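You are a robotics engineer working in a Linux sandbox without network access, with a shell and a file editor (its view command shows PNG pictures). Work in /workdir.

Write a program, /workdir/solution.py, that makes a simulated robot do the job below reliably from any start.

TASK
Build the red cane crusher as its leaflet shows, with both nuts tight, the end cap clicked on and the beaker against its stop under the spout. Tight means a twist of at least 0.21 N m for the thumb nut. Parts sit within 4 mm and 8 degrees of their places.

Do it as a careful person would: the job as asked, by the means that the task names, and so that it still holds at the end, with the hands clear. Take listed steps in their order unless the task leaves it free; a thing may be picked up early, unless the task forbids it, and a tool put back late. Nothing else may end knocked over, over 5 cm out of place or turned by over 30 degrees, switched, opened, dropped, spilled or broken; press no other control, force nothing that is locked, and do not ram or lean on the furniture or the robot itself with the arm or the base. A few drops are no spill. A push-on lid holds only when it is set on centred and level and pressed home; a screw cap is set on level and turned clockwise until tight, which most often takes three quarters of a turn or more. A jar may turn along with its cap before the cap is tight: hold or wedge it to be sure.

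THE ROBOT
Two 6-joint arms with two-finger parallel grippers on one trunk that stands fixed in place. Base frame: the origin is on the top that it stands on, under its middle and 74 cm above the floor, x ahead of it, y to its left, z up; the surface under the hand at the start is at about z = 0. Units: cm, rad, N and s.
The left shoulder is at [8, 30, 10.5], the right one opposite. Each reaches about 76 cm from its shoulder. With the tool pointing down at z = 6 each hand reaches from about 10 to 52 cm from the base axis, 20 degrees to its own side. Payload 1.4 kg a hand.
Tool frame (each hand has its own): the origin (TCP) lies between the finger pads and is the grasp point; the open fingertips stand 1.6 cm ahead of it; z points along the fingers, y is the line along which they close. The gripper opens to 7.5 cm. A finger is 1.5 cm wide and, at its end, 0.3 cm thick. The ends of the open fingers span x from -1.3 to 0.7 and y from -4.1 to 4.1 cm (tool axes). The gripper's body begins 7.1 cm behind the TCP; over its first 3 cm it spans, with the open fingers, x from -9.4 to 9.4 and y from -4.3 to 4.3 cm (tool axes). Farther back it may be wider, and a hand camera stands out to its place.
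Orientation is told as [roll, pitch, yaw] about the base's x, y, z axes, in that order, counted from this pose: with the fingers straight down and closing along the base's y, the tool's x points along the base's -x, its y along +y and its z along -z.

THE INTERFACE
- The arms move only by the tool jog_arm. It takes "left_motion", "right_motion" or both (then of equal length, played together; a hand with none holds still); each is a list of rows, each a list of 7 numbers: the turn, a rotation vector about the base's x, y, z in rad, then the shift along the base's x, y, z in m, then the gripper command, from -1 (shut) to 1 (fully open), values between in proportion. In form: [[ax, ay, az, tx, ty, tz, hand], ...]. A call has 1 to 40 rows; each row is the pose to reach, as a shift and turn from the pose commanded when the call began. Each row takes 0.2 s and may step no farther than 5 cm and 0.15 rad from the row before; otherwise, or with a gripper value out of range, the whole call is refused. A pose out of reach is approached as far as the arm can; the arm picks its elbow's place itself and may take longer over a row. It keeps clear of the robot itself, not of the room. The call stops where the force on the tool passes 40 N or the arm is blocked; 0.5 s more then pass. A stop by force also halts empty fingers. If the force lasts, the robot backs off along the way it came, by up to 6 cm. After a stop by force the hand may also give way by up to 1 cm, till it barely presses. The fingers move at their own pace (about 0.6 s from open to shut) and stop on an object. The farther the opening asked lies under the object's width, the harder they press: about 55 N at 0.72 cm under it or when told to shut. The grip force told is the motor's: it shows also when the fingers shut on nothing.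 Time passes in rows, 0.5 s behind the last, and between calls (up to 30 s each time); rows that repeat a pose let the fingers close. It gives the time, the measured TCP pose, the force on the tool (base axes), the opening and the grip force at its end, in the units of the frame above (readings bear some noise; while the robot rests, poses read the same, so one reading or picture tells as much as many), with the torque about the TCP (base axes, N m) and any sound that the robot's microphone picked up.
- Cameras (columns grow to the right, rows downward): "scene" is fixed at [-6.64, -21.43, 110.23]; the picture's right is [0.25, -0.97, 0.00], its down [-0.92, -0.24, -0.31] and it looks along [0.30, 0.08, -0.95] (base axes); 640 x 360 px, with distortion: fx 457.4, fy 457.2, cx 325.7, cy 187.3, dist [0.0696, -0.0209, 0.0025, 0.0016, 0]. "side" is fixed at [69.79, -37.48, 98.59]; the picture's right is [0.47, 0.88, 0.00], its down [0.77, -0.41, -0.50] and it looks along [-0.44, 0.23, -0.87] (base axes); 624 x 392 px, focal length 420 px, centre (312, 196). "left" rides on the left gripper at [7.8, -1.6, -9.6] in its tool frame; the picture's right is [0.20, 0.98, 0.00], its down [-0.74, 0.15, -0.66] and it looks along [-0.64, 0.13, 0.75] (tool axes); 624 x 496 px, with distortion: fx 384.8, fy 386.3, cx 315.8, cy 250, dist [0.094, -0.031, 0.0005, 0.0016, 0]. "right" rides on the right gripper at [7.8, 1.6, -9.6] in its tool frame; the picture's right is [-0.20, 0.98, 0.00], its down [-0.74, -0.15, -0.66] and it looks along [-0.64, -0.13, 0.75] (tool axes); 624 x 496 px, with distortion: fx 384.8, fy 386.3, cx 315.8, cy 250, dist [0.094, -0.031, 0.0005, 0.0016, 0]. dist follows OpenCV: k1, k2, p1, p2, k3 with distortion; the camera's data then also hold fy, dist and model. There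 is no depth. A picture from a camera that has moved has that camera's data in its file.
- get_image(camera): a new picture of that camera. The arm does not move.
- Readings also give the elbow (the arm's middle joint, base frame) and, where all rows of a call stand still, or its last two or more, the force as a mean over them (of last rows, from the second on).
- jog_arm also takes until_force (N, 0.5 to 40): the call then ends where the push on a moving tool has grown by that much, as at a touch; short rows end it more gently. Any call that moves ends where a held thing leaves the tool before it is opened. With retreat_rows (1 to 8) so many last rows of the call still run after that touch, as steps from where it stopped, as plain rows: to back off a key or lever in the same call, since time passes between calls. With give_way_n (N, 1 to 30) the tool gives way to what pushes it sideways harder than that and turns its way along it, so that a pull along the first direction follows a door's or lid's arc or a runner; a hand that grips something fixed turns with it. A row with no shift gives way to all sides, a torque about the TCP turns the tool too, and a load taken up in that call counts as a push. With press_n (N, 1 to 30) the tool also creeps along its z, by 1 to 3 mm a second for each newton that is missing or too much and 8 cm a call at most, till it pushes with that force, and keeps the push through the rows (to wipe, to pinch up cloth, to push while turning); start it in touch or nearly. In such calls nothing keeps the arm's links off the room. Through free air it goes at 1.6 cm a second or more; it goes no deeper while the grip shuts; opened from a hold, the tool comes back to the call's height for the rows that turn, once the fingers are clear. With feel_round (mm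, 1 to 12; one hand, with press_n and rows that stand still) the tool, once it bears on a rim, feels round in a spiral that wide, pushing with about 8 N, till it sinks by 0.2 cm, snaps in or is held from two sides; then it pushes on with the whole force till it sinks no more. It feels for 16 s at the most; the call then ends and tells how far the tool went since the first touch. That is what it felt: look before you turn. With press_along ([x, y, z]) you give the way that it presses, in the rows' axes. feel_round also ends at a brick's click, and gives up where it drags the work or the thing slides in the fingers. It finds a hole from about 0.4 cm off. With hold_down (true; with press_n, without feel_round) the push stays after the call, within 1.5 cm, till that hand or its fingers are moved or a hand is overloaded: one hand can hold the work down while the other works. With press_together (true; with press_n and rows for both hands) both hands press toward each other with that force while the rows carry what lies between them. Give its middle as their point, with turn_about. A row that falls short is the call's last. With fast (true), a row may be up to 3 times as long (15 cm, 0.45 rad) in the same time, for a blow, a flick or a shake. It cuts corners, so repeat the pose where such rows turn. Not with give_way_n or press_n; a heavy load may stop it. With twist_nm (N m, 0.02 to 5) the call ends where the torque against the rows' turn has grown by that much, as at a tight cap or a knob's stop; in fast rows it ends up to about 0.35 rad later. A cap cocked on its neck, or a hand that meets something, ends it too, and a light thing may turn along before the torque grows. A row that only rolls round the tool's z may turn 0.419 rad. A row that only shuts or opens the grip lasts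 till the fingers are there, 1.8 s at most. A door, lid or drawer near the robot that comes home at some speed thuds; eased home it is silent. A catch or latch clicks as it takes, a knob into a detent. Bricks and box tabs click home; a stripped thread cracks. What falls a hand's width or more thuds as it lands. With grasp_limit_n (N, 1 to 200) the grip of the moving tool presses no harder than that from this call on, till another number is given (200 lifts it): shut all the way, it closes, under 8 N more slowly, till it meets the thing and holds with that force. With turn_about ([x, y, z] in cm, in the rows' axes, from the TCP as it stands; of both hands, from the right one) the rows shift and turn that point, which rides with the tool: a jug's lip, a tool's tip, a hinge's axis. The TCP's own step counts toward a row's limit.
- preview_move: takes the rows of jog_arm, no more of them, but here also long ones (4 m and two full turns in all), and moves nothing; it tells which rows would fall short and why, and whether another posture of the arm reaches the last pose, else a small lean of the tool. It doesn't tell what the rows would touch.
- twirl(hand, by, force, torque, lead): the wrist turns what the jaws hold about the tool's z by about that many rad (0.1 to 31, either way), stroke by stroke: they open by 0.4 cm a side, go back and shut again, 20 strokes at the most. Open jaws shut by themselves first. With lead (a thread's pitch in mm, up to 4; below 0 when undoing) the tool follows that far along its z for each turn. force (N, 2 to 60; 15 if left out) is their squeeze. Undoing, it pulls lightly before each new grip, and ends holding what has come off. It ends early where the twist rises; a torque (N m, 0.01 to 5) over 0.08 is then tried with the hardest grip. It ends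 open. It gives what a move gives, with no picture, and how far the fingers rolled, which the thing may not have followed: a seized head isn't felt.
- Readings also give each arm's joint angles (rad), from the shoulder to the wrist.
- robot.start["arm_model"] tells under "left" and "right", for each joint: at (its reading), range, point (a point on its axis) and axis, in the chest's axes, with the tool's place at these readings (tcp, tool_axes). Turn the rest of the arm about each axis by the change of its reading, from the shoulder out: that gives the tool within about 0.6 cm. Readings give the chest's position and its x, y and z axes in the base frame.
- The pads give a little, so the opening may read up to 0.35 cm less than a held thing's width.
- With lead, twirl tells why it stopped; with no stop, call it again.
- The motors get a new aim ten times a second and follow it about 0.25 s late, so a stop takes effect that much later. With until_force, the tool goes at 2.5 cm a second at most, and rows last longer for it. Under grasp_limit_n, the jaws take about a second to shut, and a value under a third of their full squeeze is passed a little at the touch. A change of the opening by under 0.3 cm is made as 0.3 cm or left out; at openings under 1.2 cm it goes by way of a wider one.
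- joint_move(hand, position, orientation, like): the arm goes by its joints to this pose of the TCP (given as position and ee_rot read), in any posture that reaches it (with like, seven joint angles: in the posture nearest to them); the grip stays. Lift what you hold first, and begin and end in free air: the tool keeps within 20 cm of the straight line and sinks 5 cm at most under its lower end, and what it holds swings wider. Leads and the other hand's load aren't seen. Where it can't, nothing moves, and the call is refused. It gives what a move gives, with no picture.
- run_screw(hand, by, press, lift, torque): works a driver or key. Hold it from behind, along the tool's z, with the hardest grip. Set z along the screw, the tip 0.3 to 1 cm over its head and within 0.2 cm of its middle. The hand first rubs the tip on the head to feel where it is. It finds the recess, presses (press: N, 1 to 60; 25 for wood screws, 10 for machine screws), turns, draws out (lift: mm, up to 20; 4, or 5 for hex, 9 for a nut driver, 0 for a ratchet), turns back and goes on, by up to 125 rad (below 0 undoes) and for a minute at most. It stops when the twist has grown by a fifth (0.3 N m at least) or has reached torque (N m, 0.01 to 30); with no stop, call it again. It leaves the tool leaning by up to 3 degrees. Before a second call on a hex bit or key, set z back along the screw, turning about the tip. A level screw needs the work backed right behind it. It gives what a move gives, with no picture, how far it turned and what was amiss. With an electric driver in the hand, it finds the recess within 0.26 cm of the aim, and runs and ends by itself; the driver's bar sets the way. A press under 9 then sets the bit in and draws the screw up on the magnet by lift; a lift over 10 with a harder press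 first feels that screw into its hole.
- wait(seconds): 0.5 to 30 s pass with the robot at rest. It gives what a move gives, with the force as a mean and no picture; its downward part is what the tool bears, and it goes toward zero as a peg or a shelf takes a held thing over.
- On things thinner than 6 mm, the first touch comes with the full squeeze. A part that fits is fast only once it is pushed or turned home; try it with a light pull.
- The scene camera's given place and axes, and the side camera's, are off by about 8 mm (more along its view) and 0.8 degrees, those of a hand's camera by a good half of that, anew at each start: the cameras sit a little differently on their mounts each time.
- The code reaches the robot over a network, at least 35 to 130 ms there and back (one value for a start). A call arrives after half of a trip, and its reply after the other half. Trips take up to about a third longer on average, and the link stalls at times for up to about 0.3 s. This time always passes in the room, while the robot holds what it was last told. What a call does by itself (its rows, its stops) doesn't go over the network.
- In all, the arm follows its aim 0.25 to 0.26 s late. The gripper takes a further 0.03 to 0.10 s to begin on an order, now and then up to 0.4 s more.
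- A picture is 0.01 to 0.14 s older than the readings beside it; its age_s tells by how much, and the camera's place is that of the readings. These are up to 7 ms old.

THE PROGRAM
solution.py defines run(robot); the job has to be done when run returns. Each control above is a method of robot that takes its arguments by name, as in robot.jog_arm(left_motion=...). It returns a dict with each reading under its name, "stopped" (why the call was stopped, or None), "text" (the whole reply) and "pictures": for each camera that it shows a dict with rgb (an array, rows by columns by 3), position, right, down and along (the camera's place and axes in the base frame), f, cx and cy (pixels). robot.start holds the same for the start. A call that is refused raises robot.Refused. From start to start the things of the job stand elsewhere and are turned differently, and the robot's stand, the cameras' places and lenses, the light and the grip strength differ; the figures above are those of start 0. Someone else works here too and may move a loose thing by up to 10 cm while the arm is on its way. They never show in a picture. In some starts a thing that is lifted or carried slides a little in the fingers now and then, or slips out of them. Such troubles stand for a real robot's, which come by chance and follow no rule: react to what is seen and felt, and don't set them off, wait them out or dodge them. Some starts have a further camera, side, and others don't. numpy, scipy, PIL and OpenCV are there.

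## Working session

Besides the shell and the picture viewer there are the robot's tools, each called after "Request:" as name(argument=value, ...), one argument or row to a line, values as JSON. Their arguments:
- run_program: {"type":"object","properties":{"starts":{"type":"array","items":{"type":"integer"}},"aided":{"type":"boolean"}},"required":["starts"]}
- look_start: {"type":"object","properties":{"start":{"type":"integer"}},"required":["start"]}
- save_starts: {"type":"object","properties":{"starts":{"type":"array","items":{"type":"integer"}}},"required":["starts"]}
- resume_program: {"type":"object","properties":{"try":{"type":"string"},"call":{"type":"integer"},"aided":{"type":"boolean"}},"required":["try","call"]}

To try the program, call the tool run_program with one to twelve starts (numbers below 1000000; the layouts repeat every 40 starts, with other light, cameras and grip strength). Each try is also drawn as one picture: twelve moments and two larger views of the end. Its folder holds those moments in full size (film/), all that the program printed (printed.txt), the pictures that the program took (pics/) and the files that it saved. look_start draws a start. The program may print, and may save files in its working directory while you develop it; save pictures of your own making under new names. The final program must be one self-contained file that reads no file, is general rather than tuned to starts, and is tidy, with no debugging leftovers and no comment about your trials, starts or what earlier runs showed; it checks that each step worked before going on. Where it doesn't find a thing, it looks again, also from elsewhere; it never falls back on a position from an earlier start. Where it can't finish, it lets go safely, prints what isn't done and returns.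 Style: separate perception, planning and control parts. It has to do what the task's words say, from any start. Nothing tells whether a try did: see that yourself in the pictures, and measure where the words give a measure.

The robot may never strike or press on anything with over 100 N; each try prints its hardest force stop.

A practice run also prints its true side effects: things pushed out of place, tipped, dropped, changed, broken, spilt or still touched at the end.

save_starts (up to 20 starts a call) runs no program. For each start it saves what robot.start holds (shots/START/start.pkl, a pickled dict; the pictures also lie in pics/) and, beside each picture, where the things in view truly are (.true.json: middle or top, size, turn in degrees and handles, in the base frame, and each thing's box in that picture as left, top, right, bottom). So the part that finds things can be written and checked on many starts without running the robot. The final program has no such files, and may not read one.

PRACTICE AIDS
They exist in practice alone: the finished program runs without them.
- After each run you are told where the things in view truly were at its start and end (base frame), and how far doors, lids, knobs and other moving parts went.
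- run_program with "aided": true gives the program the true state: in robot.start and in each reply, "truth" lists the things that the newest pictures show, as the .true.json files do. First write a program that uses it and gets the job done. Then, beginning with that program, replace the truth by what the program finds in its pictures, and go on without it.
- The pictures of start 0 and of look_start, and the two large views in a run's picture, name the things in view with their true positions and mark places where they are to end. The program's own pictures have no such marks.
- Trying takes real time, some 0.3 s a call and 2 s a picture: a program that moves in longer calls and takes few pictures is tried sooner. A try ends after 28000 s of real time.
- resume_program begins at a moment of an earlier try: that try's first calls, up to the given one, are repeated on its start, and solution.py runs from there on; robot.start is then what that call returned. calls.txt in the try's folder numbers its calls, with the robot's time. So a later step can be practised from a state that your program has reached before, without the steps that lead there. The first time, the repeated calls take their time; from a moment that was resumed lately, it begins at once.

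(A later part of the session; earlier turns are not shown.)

```bash
cd /workdir; ls -la . src dev tmp | head -150; wc -l src/*.py
```

```text
.:
total 64
drwxr-xr-x 11 agent agent 4096 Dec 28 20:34 .
drwxr-xr-x 22 root  root  4096 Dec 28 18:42 ..
drwxr-xr-x  2 agent agent 4096 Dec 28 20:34 bak
drwxr-xr-x  3 agent agent 4096 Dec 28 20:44 build
drwxr-xr-x  2 agent agent 4096 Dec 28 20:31 dev
-rwxr-xr-x  1 agent agent  459 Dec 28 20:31 mk.sh
-rw-r--r--  1 agent agent  994 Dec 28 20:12 mont.py
drwxr-xr-x  2 agent agent 4096 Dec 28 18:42 pics
drwxr-xr-x 28 agent agent 4096 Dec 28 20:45 runs
drwxr-xr-x 42 agent agent 4096 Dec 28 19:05 shots
-rw-r--r--  1 agent agent 2872 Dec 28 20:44 solution.py
drwxr-xr-x  2 agent agent 4096 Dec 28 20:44 src
drwxr-xr-x  3 agent agent 4096 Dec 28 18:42 start0
drwxr-xr-x  2 agent agent 4096 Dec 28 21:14 tmp

dev:
total 56
drwxr-xr-x  2 agent agent 4096 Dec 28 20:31 .
drwxr-xr-x 11 agent agent 4096 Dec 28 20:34 ..
-rw-r--r--  1 agent agent 2661 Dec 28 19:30 cal.py
-rw-r--r--  1 agent agent 1146 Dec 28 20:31 devrun.py
-rw-r--r--  1 agent agent 4274 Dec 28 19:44 dims.py
-rw-r--r--  1 agent agent 3631 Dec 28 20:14 dims2.py
-rw-r--r--  1 agent agent 3917 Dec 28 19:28 ex0.py
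-rw-r--r--  1 agent agent 3744 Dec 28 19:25 kfit.py
-rw-r--r--  1 agent agent 1426 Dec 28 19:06 kin.py
-rw-r--r--  1 agent agent 4857 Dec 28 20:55 lib.py
-rw-r--r--  1 agent agent 5054 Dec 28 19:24 sfm.py

src:
total 108
drwxr-xr-x  2 agent agent  4096 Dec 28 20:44 .
drwxr-xr-x 11 agent agent  4096 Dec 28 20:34 ..
-rw-r--r--  1 agent agent  6190 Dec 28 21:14 a_geom.py
-rw-r--r--  1 agent agent  8205 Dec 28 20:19 b_arm.py
-rw-r--r--  1 agent agent 10305 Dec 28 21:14 c_shape.py
-rw-r--r--  1 agent agent 14293 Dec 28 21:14 d_sight.py
-rw-r--r--  1 agent agent  8627 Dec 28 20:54 e_calib.py
-rw-r--r--  1 agent agent 19927 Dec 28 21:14 f_find.py
-rw-r--r--  1 agent agent  9179 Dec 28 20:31 h_path.py
-rw-r--r--  1 agent agent  4840 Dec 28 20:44 i_drive.py

tmp:
total 52208
drwxr-xr-x  2 agent agent    4096 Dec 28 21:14 .
drwxr-xr-x 11 agent agent    4096 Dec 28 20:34 ..
-rw-r--r--  1 agent agent  912895 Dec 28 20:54 A012_start12.pkl
-rw-r--r--  1 agent agent  990468 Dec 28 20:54 A012_start15.pkl
-rw-r--r--  1 agent agent  982575 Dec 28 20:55 A012_start16.pkl
-rw-r--r--  1 agent agent 1002532 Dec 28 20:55 A012_start18.pkl
-rw-r--r--  1 agent agent  990524 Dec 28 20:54 A012_start19.pkl
-rw-r--r--  1 agent agent  963981 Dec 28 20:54 A012_start21.pkl
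-rw-r--r--  1 agent agent  922442 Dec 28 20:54 A012_start23.pkl
-rw-r--r--  1 agent agent  976905 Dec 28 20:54 A012_start3.pkl
-rw-r--r--  1 agent agent  938785 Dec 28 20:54 A012_start30.pkl
-rw-r--r--  1 agent agent  901422 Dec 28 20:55 A012_start34.pkl
-rw-r--r--  1 agent agent  928729 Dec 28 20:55 A012_start37.pkl
-rw-r--r--  1 agent agent  941608 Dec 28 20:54 A012_start8.pkl
-rw-r--r--  1 agent agent     837 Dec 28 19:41 C0.pkl
-rw-r--r--  1 agent agent     837 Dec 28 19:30 C22.pkl
-rw-r--r--  1 agent agent     837 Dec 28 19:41 C7.pkl
-rw-r--r--  1 agent agent    3143 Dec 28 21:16 D12.pkl
-rw-r--r--  1 agent agent    2627 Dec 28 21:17 D15.pkl
-rw-r--r--  1 agent agent    2979 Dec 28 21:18 D16.pkl
-rw-r--r--  1 agent agent    3143 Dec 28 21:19 D18.pkl
-rw-r--r--  1 agent agent    3143 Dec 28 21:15 D19.pkl
-rw-r--r--  1 agent agent    2979 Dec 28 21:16 D21.pkl
-rw-r--r--  1 agent agent    3307 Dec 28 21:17 D23.pkl
-rw-r--r--  1 agent agent    3317 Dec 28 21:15 D3.pkl
-rw-r--r--  1 agent agent    3143 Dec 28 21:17 D30.pkl
-rw-r--r--  1 agent agent    3307 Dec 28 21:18 D34.pkl
-rw-r--r--  1 agent agent    3481 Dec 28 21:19 D37.pkl
-rw-r--r--  1 agent agent    3147 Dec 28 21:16 D8.pkl
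-rw-r--r--  1 agent agent   48271 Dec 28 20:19 K0.pkl
-rw-r--r--  1 agent agent   41319 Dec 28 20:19 K22.pkl
-rw-r--r--  1 agent agent   55991 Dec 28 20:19 K7.pkl
-rw-r--r--  1 agent agent    1440 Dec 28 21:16 L12.txt
-rw-r--r--  1 agent agent    1323 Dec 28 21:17 L15.txt
-rw-r--r--  1 agent agent    1409 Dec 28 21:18 L16.txt
-rw-r--r--  1 agent agent    1417 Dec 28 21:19 L18.txt
-rw-r--r--  1 agent agent    1457 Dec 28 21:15 L19.txt
-rw-r--r--  1 agent agent    1426 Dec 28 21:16 L21.txt
-rw-r--r--  1 agent agent    1507 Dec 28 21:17 L23.txt
-rw-r--r--  1 agent agent    1506 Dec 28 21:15 L3.txt
-rw-r--r--  1 agent agent    1470 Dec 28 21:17 L30.txt
-rw-r--r--  1 agent agent    1514 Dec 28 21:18 L34.txt
-rw-r--r--  1 agent agent    1555 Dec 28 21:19 L37.txt
-rw-r--r--  1 agent agent    1454 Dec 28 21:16 L8.txt
-rw-r--r--  1 agent agent  491918 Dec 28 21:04 S12.pkl
-rw-r--r--  1 agent agent  491362 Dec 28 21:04 S15.pkl
-rw-r--r--  1 agent agent  491362 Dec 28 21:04 S16.pkl
-rw-r--r--  1 agent agent  491362 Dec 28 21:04 S18.pkl
-rw-r--r--  1 agent agent  491362 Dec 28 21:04 S19.pkl
-rw-r--r--  1 agent agent  491362 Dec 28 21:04 S21.pkl
-rw-r--r--  1 agent agent  491681 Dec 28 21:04 S23.pkl
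-rw-r--r--  1 agent agent  491681 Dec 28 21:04 S3.pkl
-rw-r--r--  1 agent agent  491362 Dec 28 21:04 S30.pkl
-rw-r--r--  1 agent agent  491681 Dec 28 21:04 S34.pkl
-rw-r--r--  1 agent agent  491681 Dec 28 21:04 S37.pkl
-rw-r--r--  1 agent agent  491362 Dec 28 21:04 S8.pkl
-rw-r--r--  1 agent agent  524861 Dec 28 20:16 T0.pkl
-rw-r--r--  1 agent agent  659165 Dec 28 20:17 T22.pkl
-rw-r--r--  1 agent agent  629053 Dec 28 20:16 T7.pkl
-rw-r--r--  1 agent agent  449923 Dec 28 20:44 U011_start0.pkl
-rw-r--r--  1 agent agent  431130 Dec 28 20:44 U011_start1.pkl
-rw-r--r--  1 agent agent  378391 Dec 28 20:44 U011_start2.pkl
-rw-r--r--  1 agent agent  912666 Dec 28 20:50 U012_start12.pkl
-rw-r--r--  1 agent agent  990239 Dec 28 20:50 U012_start15.pkl
-rw-r--r--  1 agent agent  982346 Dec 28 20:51 U012_start16.pkl
-rw-r--r--  1 agent agent 1002303 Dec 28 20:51 U012_start18.pkl
-rw-r--r--  1 agent agent  990295 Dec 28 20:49 U012_start19.pkl
-rw-r--r--  1 agent agent  963752 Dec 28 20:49 U012_start21.pkl
-rw-r--r--  1 agent agent  922213 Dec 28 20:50 U012_start23.pkl
-rw-r--r--  1 agent agent  976676 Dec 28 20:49 U012_start3.pkl
-rw-r--r--  1 agent agent  938556 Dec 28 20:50 U012_start30.pkl
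-rw-r--r--  1 agent agent  901193 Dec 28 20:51 U012_start34.pkl
-rw-r--r--  1 agent agent  928500 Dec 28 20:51 U012_start37.pkl
-rw-r--r--  1 agent agent  941379 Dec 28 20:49 U012_start8.pkl
-rw-r--r--  1 agent agent   96599 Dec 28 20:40 Ustart0.pkl
-rw-r--r--  1 agent agent   77919 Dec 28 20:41 Ustart1.pkl
-rw-r--r--  1 agent agent   25501 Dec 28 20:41 Ustart2.pkl
-rw-r--r--  1 agent agent  420972 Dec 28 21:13 a.png
-rw-r--r--  1 agent agent   81566 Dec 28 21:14 all.py
-rw-r--r--  1 agent agent     874 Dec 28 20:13 b.pkl
-rw-r--r--  1 agent agent 3291380 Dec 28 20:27 b.png
-rw-r--r--  1 agent agent     879 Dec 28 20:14 b2.pkl
-rw-r--r--  1 agent agent     351 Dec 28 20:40 c1.py
-rw-r--r--  1 agent agent    2261 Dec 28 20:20 d1.py
-rw-r--r--  1 agent agent    2282 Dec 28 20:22 d2.py
-rw-r--r--  1 agent agent     983 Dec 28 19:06 k0.py
-rw-r--r--  1 agent agent    9127 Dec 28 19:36 log.txt
-rw-r--r--  1 agent agent 3225526 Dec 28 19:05 m0.png
-rw-r--r--  1 agent agent 3422474 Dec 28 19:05 m1.png
-rw-r--r--  1 agent agent 3388971 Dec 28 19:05 m2.png
-rw-r--r--  1 agent agent 3565820 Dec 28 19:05 m3.png
-rw-r--r--  1 agent agent    1111 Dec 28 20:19 o0
-rw-r--r--  1 agent agent     950 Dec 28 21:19 o1
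-rw-r--r--  1 agent agent     863 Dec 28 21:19 o2
-rw-r--r--  1 agent agent    1089 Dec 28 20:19 o22
-rw-r--r--  1 agent agent    1084 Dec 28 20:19 o7
-rw-r--r--  1 agent agent     166 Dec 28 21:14 pp.py
-rw-r--r--  1 agent agent   56661 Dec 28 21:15 prof
-rw-r--r--  1 agent agent    1257 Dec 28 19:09 r1.py
-rw-r--r--  1 agent agent    1868 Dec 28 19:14 r2.py
-rw-r--r--  1 agent agent    1162 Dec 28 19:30 r3.py
-rw-r--r--  1 agent agent    4283 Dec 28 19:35 r4.py
-rw-r--r--  1 agent agent    1268 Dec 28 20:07 r5.py
  196 src/a_geom.py
  154 src/b_arm.py
  181 src/c_shape.py
  275 src/d_sight.py
  137 src/e_calib.py
  359 src/f_find.py
  175 src/h_path.py
   89 src/i_drive.py
 1566 total
```

```bash
cd /workdir; cat src/a_geom.py src/b_arm.py src/c_shape.py
```

```text
"""Builds the cane crusher with two arms. Units: cm, rad, N, s; poses are 4 x 4 matrices in the base frame."""
import itertools
from dataclasses import dataclass, field

import cv2
import numpy as np
from scipy import ndimage, sparse
from scipy.linalg import block_diag
from scipy.sparse.csgraph import connected_components
from scipy.spatial import ConvexHull
from scipy.spatial.transform import Rotation

X, Y, Z = np.eye(3)
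DEG = np.pi / 180
HANDS = ("left", "right")


def log(*words):
    pass


class Trouble(Exception):
    """A step did not work."""


# ======================================================================================================================
# Geometry
# ======================================================================================================================

def norm(v, keep=False):
    length = np.sqrt(np.einsum("...i,...i", v, v))
    return length[..., None] if keep else length


def unit(v):
    v = np.asarray(v, float)
    return v / np.maximum(norm(v, True), 1e-12)


def dot(a, b):
    return np.einsum("...i,...i", a, b)


def wrap(angle, period=2 * np.pi):
    return (angle + period / 2) % period - period / 2


def skew(v):
    m = np.zeros(v.shape + (3,))
    m[..., 0, 1], m[..., 0, 2], m[..., 1, 2] = -v[..., 2], v[..., 1], -v[..., 0]
    return m - np.swapaxes(m, -1, -2)


def rot(vector):
    """Rotation matrices of rotation vectors."""
    vector = np.asarray(vector, float)
    angle = norm(vector)[..., None, None]
    k = skew(unit(vector))
    return np.eye(3) + np.sin(angle) * k + (1 - np.cos(angle)) * (k @ k)


def rot_about(axis, angle):
    return rot(np.asarray(angle, float)[..., None] * axis)


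def rotvec(matrix):
    return Rotation.from_matrix(matrix.reshape(-1, 3, 3)).as_rotvec().reshape(matrix.shape[:-1])


def rot_onto(a, b):
    """The least rotation that takes direction a to direction b."""
    axis = np.cross(a, b)
    return rot_about(unit(axis) if norm(axis) > 1e-9 else X, np.arctan2(norm(axis), a @ b))


def pose(position=(0, 0, 0), axes=np.eye(3)):
    position, axes = np.asarray(position, float), np.asarray(axes, float)
    t = np.zeros(np.broadcast(position[..., 0], axes[..., 0, 0]).shape + (4, 4))
    t[..., :3, :3], t[..., :3, 3], t[..., 3, 3] = axes, position, 1
    return t


def inverse(t):
    axes = np.swapaxes(t[..., :3, :3], -1, -2)
    return pose(-(axes @ t[..., :3, 3:])[..., 0], axes)


def carry(t, points):
    """Points taken through one pose or many."""
    points = np.asarray(points, float)
    if points.ndim == 1:
        return t[..., :3, :3] @ points + t[..., :3, 3]
    return points @ np.swapaxes(t[..., :3, :3], -1, -2) + t[..., None, :3, 3]


def shifted(t, by):
    return pose(t[..., :3, 3] + by, t[..., :3, :3])


def nudged(t, step):
    """A pose turned about its own origin by step[:3] and shifted by step[3:]."""
    return pose(t[..., :3, 3] + step[..., 3:], rot(step[..., :3]) @ t[..., :3, :3])


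def step_between(a, b):
    return np.concatenate([rotvec(b[..., :3, :3] @ np.swapaxes(a[..., :3, :3], -1, -2)),
                           b[..., :3, 3] - a[..., :3, 3]], -1)


def turn_about(point, axes):
    return pose(point - axes @ point, axes)


def yaw_of(t):
    return np.arctan2(t[1, 0], t[0, 0])


def heading(angle):
    angle = np.asarray(angle, float)
    return np.stack([np.cos(angle), np.sin(angle), 0 * angle], -1)


def lattice(*axes):
    return np.stack(np.meshgrid(*axes, indexing="ij"), -1).reshape(-1, len(axes))


@dataclass
class Solid:
    """A box, or a cylinder along its z, with round bores along z given as (x, y, radius). A smooth one has no
    creases that show."""
    at: np.ndarray
    half: np.ndarray
    round: bool
    bores: tuple = ()
    smooth: bool = False

    def moved(self, t):
        return Solid(t @ self.at, self.half, self.round, self.bores, self.smooth)

    def distance(self, points):
        """Signed distance of points, the bores left aside."""
        p = (points - self.at[:3, 3]) @ self.at[:3, :3]
        if self.round:
            d = np.stack([np.hypot(p[..., 0], p[..., 1]), np.abs(p[..., 2])], -1) - self.half[1:]
        else:
            d = np.abs(p) - self.half
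        return norm(np.maximum(d, 0)) + np.minimum(d.max(-1), 0)

    def holds(self, points):
        p = (points - self.at[:3, 3]) @ self.at[:3, :3]
        inside = self.distance(points) < 0
        for x, y, radius in self.bores:
            inside &= np.hypot(p[..., 0] - x, p[..., 1] - y) > radius
        return inside

    def span(self, eye, rays):
        """Where the rays eye + t * ray enter and leave the solid; they miss it where enter >= leave."""
        o, d = (eye - self.at[:3, 3]) @ self.at[:3, :3], rays @ self.at[:3, :3]
        d = np.where(np.abs(d) < 1e-9, 1e-9, d)
        a, b = (-self.half - o) / d, (self.half - o) / d
        enter, leave = np.maximum.reduce(np.minimum(a, b).T.copy()), np.minimum.reduce(np.maximum(a, b).T.copy())
        if self.round:
            a, b = _circle_span(o[:2], d[:, :2], self.half[0])
            enter, leave = np.maximum(enter, a), np.minimum(leave, b)
        for x, y, radius in self.bores:
            a, b = _circle_span(o[:2] - (x, y), d[:, :2], radius)
            enter = np.where((a <= enter) & (enter < b), b, enter)
        return enter, leave


def _circle_span(origin, rays, radius):
    a = dot(rays, rays)
    middle = -(rays @ origin) / a
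    half = np.sqrt(np.maximum(middle ** 2 - (origin @ origin - radius ** 2) / a, 0))
    return middle - half, middle + half


def tube(radius, z0, z1, bore=0.0, at=(0, 0), smooth=False):
    return Solid(pose((*at, (z0 + z1) / 2)), np.array([radius, radius, (z1 - z0) / 2]), True,
                 ((0, 0, bore),) if bore else (), smooth)


def block(xs, ys, zs, bores=(), smooth=False):
    ends = np.array([xs, ys, zs], float)
    return Solid(pose(ends.mean(1)), np.abs(ends[:, 1] - ends[:, 0]) / 2, False, tuple(bores), smooth)


def rod(a, b, radius):
    a, b = np.array(a, float), np.array(b, float)
    return Solid(pose((a + b) / 2, rot_onto(Z, unit(b - a))), np.array([radius, radius, norm(b - a) / 2]), True)


def spin(angle):
    return pose(axes=rot_about(Z, angle))


# ======================================================================================================================
# The robot's build
# ======================================================================================================================

SIDE = {"left": 1, "right": -1}
OTHER = {"left": "right", "right": "left"}
JOINT_LOW = np.array([-2.2, -1.3, 0.5, -1.52, 0.3, -2.04])
JOINT_HIGH = np.array([2.0, 2.0, 3.0, 1.52, 2.84, 2.04])
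LINK_STEPS = np.array([[2, 0, 0], [0, 0, 26.41], [-6, 0, 24.5], [0, 0, 7.4], [0, 0, 0], [4.4, 0, 16.63]])
LINK_MASSES = ((1, (0, 0, 13), 1.5), (2, (-3, 0, 12), 1.0), (3, (0, 0, 3.7), 0.45), (5, (0, 0, 6), 1.15))
TOOL_DOWN = np.diag([-1.0, 1.0, -1.0])
FULL_OPENING = 7.5
FINGER_TIP = 1.62
FINGER_EDGE = 0.8
# The finger, level by level along the tool's z: z, x of its slanted side, thickness.
FINGER = np.array([[-7.0, -9.3, 2.4], [-5.4, -9.3, 2.3], [-4.8, -7.5, 2.1], [-4.0, -5.8, 1.85], [-3.0, -4.5, 1.5],
                   [-1.0, -2.6, 0.75], [0.0, -1.7, 0.55], [FINGER_TIP, -0.35, 0.22]])
TRUNK = [tube(5.3, -1, 8.5), rod((1, 0, 7), (-15, 0, 53), 2.2), tube(10, 52, 74, at=(-12, 0)),
         tube(4.2, -1, 8, at=(6, 30)), tube(4.2, -1, 8, at=(6, -30)),
         block((2.3, 9.7), (20, 40), (-1, 0.4)), block((2.3, 9.7), (-40, -20), (-1, 0.4))]


class Arm:
    """An arm's kinematics. Its values tell how it differs from its drawing: the offsets of its joints' readings, the
    joints' sag per N m, and the steps of the camera's mount and of the arm's foot."""
    EXPECTED = np.r_[np.zeros(6), np.array([0, 0.08, 0.1, 0.3, 1.0, 0.5]) * DEG, np.zeros(12)]
    SPREAD = np.r_[np.array([0.3, 1.2, 1.2, 3, 2, 2, 0.01, 0.06, 0.06, 0.2, 0.4, 0.3, 0.6, 0.6, 0.6]) * DEG,
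                   [0.4] * 3, np.array([0.4, 1.0, 0.3]) * DEG, 1.5, 0.5, 0.5]

    def __init__(self, hand):
        self.hand, self.side, self.values = hand, SIDE[hand], self.EXPECTED.copy()
        self.axes = np.array([-self.side * Z, Y, Y, Y, -self.side * X, -self.side * Z])

    def foot(self):
        return nudged(pose((6.0, 30.0 * self.side, 10.5)), self.values[18:])

    def mount(self):
        """The camera's pose in the tool frame."""
        along = unit([-0.643, 0.1332 * self.side, 0.7543])
        right = unit(np.cross(along, Z))
        return nudged(pose((7.83, -1.62 * self.side, -9.65), np.c_[right, np.cross(along, right), along]),
                      self.values[12:18])

    def frames(self, q):
        """The frames of the six links, each at its joint, and of the tool: shape (..., 7, 4, 4)."""
        turns = rot((np.asarray(q) - [0, 0, 0, 0, np.pi / 2, 0])[..., None] * self.axes)
        foot = self.foot()
        frames, axes, origin = [], foot[:3, :3], foot[:3, 3]
        for j in range(6):
            axes = axes @ turns[..., j, :, :]
            frames.append(pose(origin, axes))
            origin = origin + axes @ LINK_STEPS[j]
        return np.stack(frames + [pose(origin, axes)], -3)

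    def tool(self, q):
        return self.frames(q)[..., 6, :, :]

    def jacobian(self, q, point):
        """Turn (rows 0 to 2) and shift (rows 3 to 5) of a point that rides on the tool, for each joint."""
        frames = self.frames(q)[..., :6, :, :]
        axes = (frames[..., :3, :3] @ self.axes[..., None])[..., 0]
        return np.swapaxes(np.concatenate([axes, np.cross(axes, point[..., None, :] - frames[..., :3, 3])], -1), -1, -2)

    def torques(self, q, load=0.0):
        """The torque (N m) about each joint of the arm's weight and of a load (kg) in its fingers."""
        frames = self.frames(q)
        axes = (frames[..., :6, :3, :3] @ self.axes[..., None])[..., 0]
        torques = np.zeros(np.shape(q))
        for link, middle, mass in LINK_MASSES + ((6, (0, 0, 0), load),):
            arms = carry(frames[..., link, :, :], middle)[..., None, :] - frames[..., :6, :3, 3]
            torques += dot(np.cross(arms, -0.0981 * mass * Z), axes) * (np.arange(6) <= link)
        return torques

    def joints_for(self, t):
        """The joints that give tool poses, elbow up; NaN where out of reach."""
        t = inverse(self.foot()) @ t
        x, z = t[..., :3, 0], t[..., :3, 2]
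        wrist = t[..., :3, 3] - LINK_STEPS[5, 0] * x - LINK_STEPS[5, 2] * z
        azimuth = np.arctan2(wrist[..., 1], wrist[..., 0])
        out, across = heading(azimuth), heading(azimuth + np.pi / 2)
        link = unit(z - dot(z, across)[..., None] * across)
        fourth = wrist - LINK_STEPS[3, 2] * link
        radius, height = dot(fourth, out) - LINK_STEPS[0, 0], fourth[..., 2]
        upper, fore = norm(LINK_STEPS[1:3])
        cosine = (radius ** 2 + height ** 2 - upper ** 2 - fore ** 2) / (2 * upper * fore)
        bend = np.arccos(np.where(np.abs(cosine) < 1, cosine, np.nan))
        q2 = np.arctan2(radius, height) - np.arctan2(fore * np.sin(bend), upper + fore * np.cos(bend))
        q3 = bend + np.arctan2(-LINK_STEPS[2, 0], LINK_STEPS[2, 2])
        q4 = wrap(np.arctan2(dot(link, out), link[..., 2]) - q2 - q3)
        q5 = np.arccos(np.clip(-self.side * dot(z, across), -1, 1))
        unrolled = np.cross(across, link)
        q6 = -self.side * np.arctan2(dot(np.cross(unrolled, x), z), dot(unrolled, x))
        return np.stack([-self.side * azimuth, q2, q3, q4, q5, q6], -1)

    def true_joints(self, read, load=0.0):
        return read + self.values[:6] + self.values[6:12] * self.torques(read, load)

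    def read_joints(self, true, load=0.0):
        guess = true - self.values[:6]
        return guess + true - self.true_joints(guess, load)

    def room(self, q):
        """How far true postures are from the joints' ends and from the stretched elbow and wrist."""
        read = q - self.values[:6]
        return np.nan_to_num(np.minimum(read - JOINT_LOW, JOINT_HIGH - read).min(-1), nan=-1.0)

    def camera(self, read):
        """The camera's pose for read joints, and its step for a change of each of the values."""
        true, foot = self.true_joints(read), self.foot()
        tool = self.tool(true)
        camera = tool @ self.mount()
        rates, by_foot = self.jacobian(true, camera[:3, 3]), np.eye(6)
        by_foot[3:, :3] = -skew(camera[:3, 3] - foot[:3, 3])
        return camera, np.c_[rates, rates * self.torques(read), np.kron(np.eye(2), tool[:3, :3]), by_foot]

    def balls(self, q, riding):
        """Middles and radii of balls that fill the arm, with the balls that ride on the tool first."""
        frames = self.frames(q)
        groups = [(6, riding)] + [(link, LINK_BALLS[link]) for link in (3, 2, 1)]
        return (np.concatenate([carry(frames[..., link, :, :], balls[:, :3]) for link, balls in groups], -2),
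                np.concatenate([balls[:, 3] for _, balls in groups]))


def _finger_balls():
    balls, z = [], FINGER_TIP - 0.11
    while z > -6.5:
        back, thickness = (np.interp(z, FINGER[:, 0], FINGER[:, k]) for k in (1, 2))
        radius, pitch = thickness / 2, max(0.4, thickness * 0.75)
        first, last = back + 1.2 * radius, FINGER_EDGE - radius
        balls += [(x, radius, z, radius) for x in np.linspace(first, last, int(np.ceil((last - first) / pitch)) + 1)]
        z -= pitch
    return np.array(balls)


def _row_of_balls(a, b, radius, count):
    return np.c_[np.linspace(a, b, count), np.full(count, radius)]


FINGER_BALLS = _finger_balls()
PALM_BALLS = np.c_[lattice(np.linspace(-8.2, -0.4, 5), np.linspace(-3.2, 3.2, 4), [-7.2]), np.full(20, 1.4)]
LINK_BALLS = {1: np.r_[_row_of_balls((0, 0, 0), (0, 0, 22), 3.6, 6), [[0, 0, 26.4, 4.8]]],
              2: np.r_[[[-5.5, 0, 3, 4.6]], _row_of_balls((-6, 0, 8), (-6, 0, 20), 3.4, 4), [[-6, 0, 24.5, 4.6]]],
              3: np.array([[-5.5, 0, 7.0, 3.5], [-8.0, 0, 7.4, 3.5]])}


def hand_balls(hand, opening):
    """Balls (x, y, z, radius) that fill the fingers, the gripper's body and the camera, in the tool frame."""
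    finger = FINGER_BALLS + [0, opening / 2, 0, 0]
    across = -SIDE[hand] * 1.8
    return np.r_[finger, finger * [1, -1, 1, 1], PALM_BALLS, _row_of_balls((-4.4, 0, -10), (-4.4, 0, -17), 3.3, 4),
                 [[-8, 0, -9.3, 1.7]], _row_of_balls((0, 0.2 * across, -12), (7, across, -11), 0.9, 6),
                 [[9.0, across, -10.7, 2.0]]]


# ======================================================================================================================
# The kit
# ======================================================================================================================

class Shape:
    """A part as solids: `rough` ones to keep clear of, `fine` ones whose edges are matched with pictures."""

    def __init__(self, fine, rough=None, rings=(), lines=(), pitch=0.16):
        """Further edges may be given: `rings` as (x, y, z, radius, outward z), `lines` as (a, b, outward)."""
        self.fine, self.rough, self.pitch = fine, rough or fine, pitch
        rows = np.concatenate([edge for solid in fine if not solid.smooth for edge in self._edges_of(solid)])
        turn = np.linspace(0, 2 * np.pi, 8, endpoint=False)[:, None] + np.pi / 8
        around = np.cos(turn) * rows[:, None, 6:9] + np.sin(turn) * np.cross(rows[:, 3:6], rows[:, 6:9])[:, None]
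        free = ~np.any([solid.holds(rows[:, None, :3] + 0.04 * around) for solid in fine], 0)
        rows[:, 6:9] = unit((around * free[..., None]).sum(1))
        rows = [rows[np.isin(free.sum(1), (1, 2, 3, 5, 6, 7))]]
        for x, y, z, radius, outward in rings:
            rows.append(self._ring((x, y), radius, z))
            rows[-1][:, 6:9] = outward * Z
        self.sides = [(s, inverse(s.at), self._line(*(np.outer((-1, 1), Z) * s.half), X)) for s in fine if s.round]
        self.creases = np.concatenate(rows + [self._line(*np.array(line, float)) for line in lines])
        points = self.creases[:, :3]
        self.middle = (points.min(0) + points.max(0)) / 2
        self.size = norm(points - self.middle).max()

    def _ring(self, middle, radius, z):
        count = max(14, int(2 * np.pi * radius / self.pitch))
        out = heading(np.arange(count) * 2 * np.pi / count)
        return np.c_[(*middle, z) + radius * out, np.cross(Z, out), out, np.full(count, 2 * np.pi * radius / count)]

    def _line(self, a, b, out):
        count = int(norm(b - a) / self.pitch + 0.013) + 1
        share = (np.arange(count)[:, None] + 0.5) / count
        return np.c_[a + (b - a) * share, np.tile([*unit(b - a), *out, norm(b - a) / count], (count, 1))]

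    @staticmethod
    def _placed(rows, t):
        turned = (rows[:, :9].reshape(-1, 3) @ t[:3, :3].T).reshape(-1, 9)
        turned[:, :3] += t[:3, 3]
        return np.hstack([turned, rows[:, 9:]])

    def _edges_of(self, solid):
        circles = list(solid.bores) + [(0, 0, solid.half[0])] * solid.round
        edges = [self._ring((x, y), r, end * solid.half[2]) for x, y, r in circles for end in (-1, 1)]
        if not solid.round:
            for axis, a, b in itertools.product(range(3), (-1, 1), (-1, 1)):
                ends = [np.roll([end, a, b], axis) * solid.half for end in (-1, 1)]
                edges.append(self._line(*ends, np.roll(Y, axis)))
        return [self._placed(rows, solid.at) for rows in edges]

    def edges(self, eye):
        """Rows (point, tangent, outward direction, length) of the creases and of the outlines seen from `eye`."""
        rows = [self.creases]
        for solid, into, line in self.sides:
            x, y, _ = carry(into, eye)
            swing = np.arccos(min(1.0, solid.half[0] / np.hypot(x, y)))
            for angle in np.arctan2(y, x) + np.array([-swing, swing]):
                side = line.copy()
                side[:, 6:8] = np.cos(angle), np.sin(angle)
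                side[:, :2] = side[:, 6:8] * solid.half[0]
                rows.append(self._placed(side, solid.at))
        return np.concatenate(rows)


@dataclass(eq=False)
class Kind:
    """A kind of part, with its z along its axis. `tints` are the colours that it shows, `rests` the tilts about its x
    in which it lies, `fold` how often it repeats about its axis (0 if it is round), and `grips` holds the points on
    it about which the fingers may close, with its width there."""
    name: str
    shape: Shape
    tints: tuple = ()
    rests: tuple = (0,)
    fold: int = 0
    grips: tuple = ()
    mass: float = 0.02

    def __post_init__(self):
        rim = np.concatenate([heading(np.arange(16) * np.pi / 8) + end * Z for end in (-1, 1)])
        self.hulls = [carry(s.at, (rim if s.round else lattice(*[(-1, 1)] * 3)) * s.half) for s in self.shape.rough]
        self.corners = np.concatenate(self.hulls)
        self.balls = np.concatenate([_balls_of(solid) for solid in self.shape.rough])

    def resting(self, axes, middle, level):
        """The pose in which the part, so turned, stands on a level with its middle over a point."""
        origin = np.r_[middle[:2], 0] - axes @ self.shape.middle
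        origin[2] = level - (self.corners @ axes[2]).min()
        return pose(origin, axes)


def _balls_of(solid):
    radius = min(solid.half.min(), 1.2)
    counts = np.ceil(2 * (solid.half - radius) / max(radius, 0.6) - 0.01).astype(int) + 1
    points = lattice(*[np.linspace(radius - half, half - radius, n) for half, n in zip(solid.half, counts)])
    if solid.round:
        points[:, :2] *= np.abs(points[:, :2]).max(1, keepdims=True) / np.maximum(norm(points[:, :2], True), 1e-9)
    return np.c_[carry(solid.at, points), np.full(len(points), 1.15 * radius)]


SOCKETS = ((-3.1, 1.55), (3.1, 1.55), (0.0, 4.85))
STUDS = ((-8.2, 3.2), (8.2, 3.2))
BOARD_TOP, BASE_TOP, TRAY_FLOOR, SOCKET_TOP, STUD_TOP = 1.2, 1.6, 8.0, 9.2, 18.6
STOP_MIDDLE = np.array([0.0, -5.62, 0.0])


def _base_shape():
    fine = [block((-11.5, 11.5), (-9, 9), (0, BASE_TOP)), block((-7, 7), (0.45, 5.95), (BASE_TOP, 7)),
            block((-10.5, 10.5), (-1.3, 7.7), (7, TRAY_FLOOR)), block((-1.3, 1.3), (-4, -1.3), (7.7, 7.95)),
            block((-10.5, 10.5), (7.4, 7.7), (TRAY_FLOOR, 8.7))]
    for side in (-1, 1):
        fine += [block((10.2 * side, 10.5 * side), (-1.3, 7.4), (TRAY_FLOOR, 8.7)),
                 block((1.0 * side, 10.2 * side), (-1.3, -1.0), (TRAY_FLOOR, 8.7)),
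                 block((1.1 * side, 1.3 * side), (-4, -1.3), (7.95, 8.2))]
    fine += [tube(0.4, TRAY_FLOOR, STUD_TOP, at=at) for at in STUDS]
    fine += [tube(1.41, TRAY_FLOOR, SOCKET_TOP, 0.92, at) for at in SOCKETS]
    stop = [block((2.63, 2.93), (-1.18, 1.18), (BASE_TOP, 2.35)).moved(pose(STOP_MIDDLE) @ spin(k * np.pi / 4))
            for k in range(5)]
    return Shape(fine, fine + stop, pitch=0.3)


def _roll_shape(top):
    return Shape([tube(0.59, 0, 1.5), tube(2.14, 1.5, 7.4), tube(0.59, 7.4, top)], pitch=0.2)


def _gear_shape():
    tooth = np.array([[1.82, -0.29, 0], [2.2, -0.23, 0], [2.55, -0.09, 0]])
    outline = np.concatenate([carry(spin(k * np.pi / 6), np.r_[tooth, tooth[::-1] * [1, -1, 1]]) for k in range(12)])
    sides = list(zip(outline, np.roll(outline, -1, 0)))
    teeth = [block((1.7, 2.45), (-0.15, 0.15), (0, 1), smooth=True).moved(spin(k * np.pi / 6)) for k in range(12)]
    return Shape([tube(1.2, 1, 2, 0.63), tube(1.82, 0, 1, 0.63, smooth=True)] + teeth,
                 [tube(1.2, 1, 2), tube(2.55, 0, 1)], rings=[(0, 0, 0, 0.6, -1)],
                 lines=[(a, b, unit(np.cross(b - a, Z))) for a, b in sides] + [(a + Z, b + Z, Z) for a, b in sides])


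def _crank_shape():
    end = (8.8, 0)
    arm = [tube(1.3, 0, 2, 0.62), block((1, 8.8), (-0.73, 0.73), (0.4, 1.3)), tube(1, 0, 1.6, at=end)]
    handle = [tube(r, z0, z1, at=end, smooth=True) for r, z0, z1 in ((0.85, 1.6, 2.8), (1.1, 2.8, 5.4), (1, 5.4, 6.25))]
    return Shape(arm + handle, arm + [tube(1.15, 1.6, 6.6, at=end)], rings=[(*end, 6.6, 0.6, 1)], pitch=0.2)


def _plate_shape():
    holes = [(x, y - 3.2, 0.46) for x, y in STUDS] + [(x, y - 3.2, 0.93) for x, y in SOCKETS]
    return Shape([block((-10, 10), (-3, 3), (0, 0.8), holes)], pitch=0.2)


def _stand_shape():
    """A leaflet's stand: the card leans towards +x, over the foot sheet, on two gussets."""
    lean = pose(axes=rot_about(Y, 25.3 * DEG))
    card, sheet = block((0, 0.3), (-21.1, 21.1), (0, 29.6)).moved(lean), block((0, 17.2), (-21.1, 21.1), (0, 0.25))
    tip, top = np.array([16.1, 0, 0.25]), carry(lean, (0.3, 0, 23))
    slope = pose(tip, rot_onto(Z, unit(top - tip)))
    gussets = [block((-deep, 0), (y - 0.15, y + 0.15), (low, high)).moved(slope)
               for y in (-12.7, 12.7) for deep, low, high in ((13, -1, 9), (8.5, 9, 15), (4, 15, 21.4))]
    return Shape([card, sheet], [card, sheet] + gussets, pitch=0.5,
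                 lines=[(top + y * Y, tip + y * Y, unit([1, 0, 0.3])) for y in (-12.7, 12.7)])


BASE = Kind("base", _base_shape())
BUSH = Kind("bush", Shape([tube(0.87, 0, 1.1, 0.63), tube(1.25, 1.1, 1.55, 0.63, smooth=True),
                           tube(1.25, 1.1, 1.7, 0.78)], [tube(0.87, 0, 1.1), tube(1.25, 1.1, 1.7)]),
            ("brass",), (0, 180, 71, 90), 0, [((0, 0, 1.4), 2.5)])
SHORT_ROLL = Kind("short roll", _roll_shape(11.3), ("grey", "black", "busy"), (0, 90), 0, [((0, 0, 5.0), 4.28)], 0.3)
LONG_ROLL = Kind("long roll", _roll_shape(14.4), ("grey", "black", "busy"), (0, 90), 0, [((0, 0, 5.0), 4.28)], 0.3)
SLEEVE = Kind("sleeve", Shape([tube(0.94, 0, 8.3, 0.55)]), ("black",), (0, 90), 0, [((0, 0, 6.0), 1.88)], 0.05)
PLATE = Kind("top plate", _plate_shape(), ("red",), (0,), 1, [((0, 0, 0.4), 6.0)], 0.2)
NUT = Kind("thumb nut", Shape([tube(0.87, 0, 0.5, 0.5), tube(1.47, 0.5, 1.5, 0.42)]), ("brass",), (0, 180, 90), 0,
           [((0, 0, 1.0), 2.9)])
GEAR = Kind("gear", _gear_shape(), ("black",), (0, 180, 24, 150), 12, [((0, 0, 1.5), 2.4)], 0.05)
CRANK = Kind("crank", _crank_shape(), ("grey",), (0, 90, -90), 1, [((0, 0, 1.0), 2.6)], 0.08)
CAP = Kind("end cap", Shape([tube(1.2, 0, 1.25)], [tube(1.2, 0, 1.6)], rings=[(0, 0, 0, 0.66, -1)]), ("black",),
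           (0, 180, 90), 0, [((0, 0, 0.7), 2.4)])
BEAKER = Kind("beaker", Shape([tube(2.52, 0, 0.2, smooth=True), tube(2.52, 0, 4.8, 2.37)], [tube(2.52, 0, 4.8)],
                              pitch=0.25), ("grey",), (0, 25, 90), 0, [((0, 0, 3.0), 5.04)], 0.04)
TILE = block((-14, 14), (-14, 14), (0, BOARD_TOP))
BOARDS = {1: Shape([TILE] + [tube(1.6, BOARD_TOP, 2.9, 0.66, (9.05, y)) for y in (-8.5, 0, 8.5)], pitch=0.3),
          -1: Shape([TILE], [TILE] + [block((6.3, 13.7), (y - 0.5, y + 0.5), (1.2, 2.2)) for y in (-5, 5)], pitch=0.3)}
STAND = _stand_shape()
COUNTS = {BUSH: 6, SHORT_ROLL: 2, LONG_ROLL: 1, SLEEVE: 2, PLATE: 1, NUT: 2, GEAR: 3, CRANK: 1, CAP: 1, BEAKER: 1}
```

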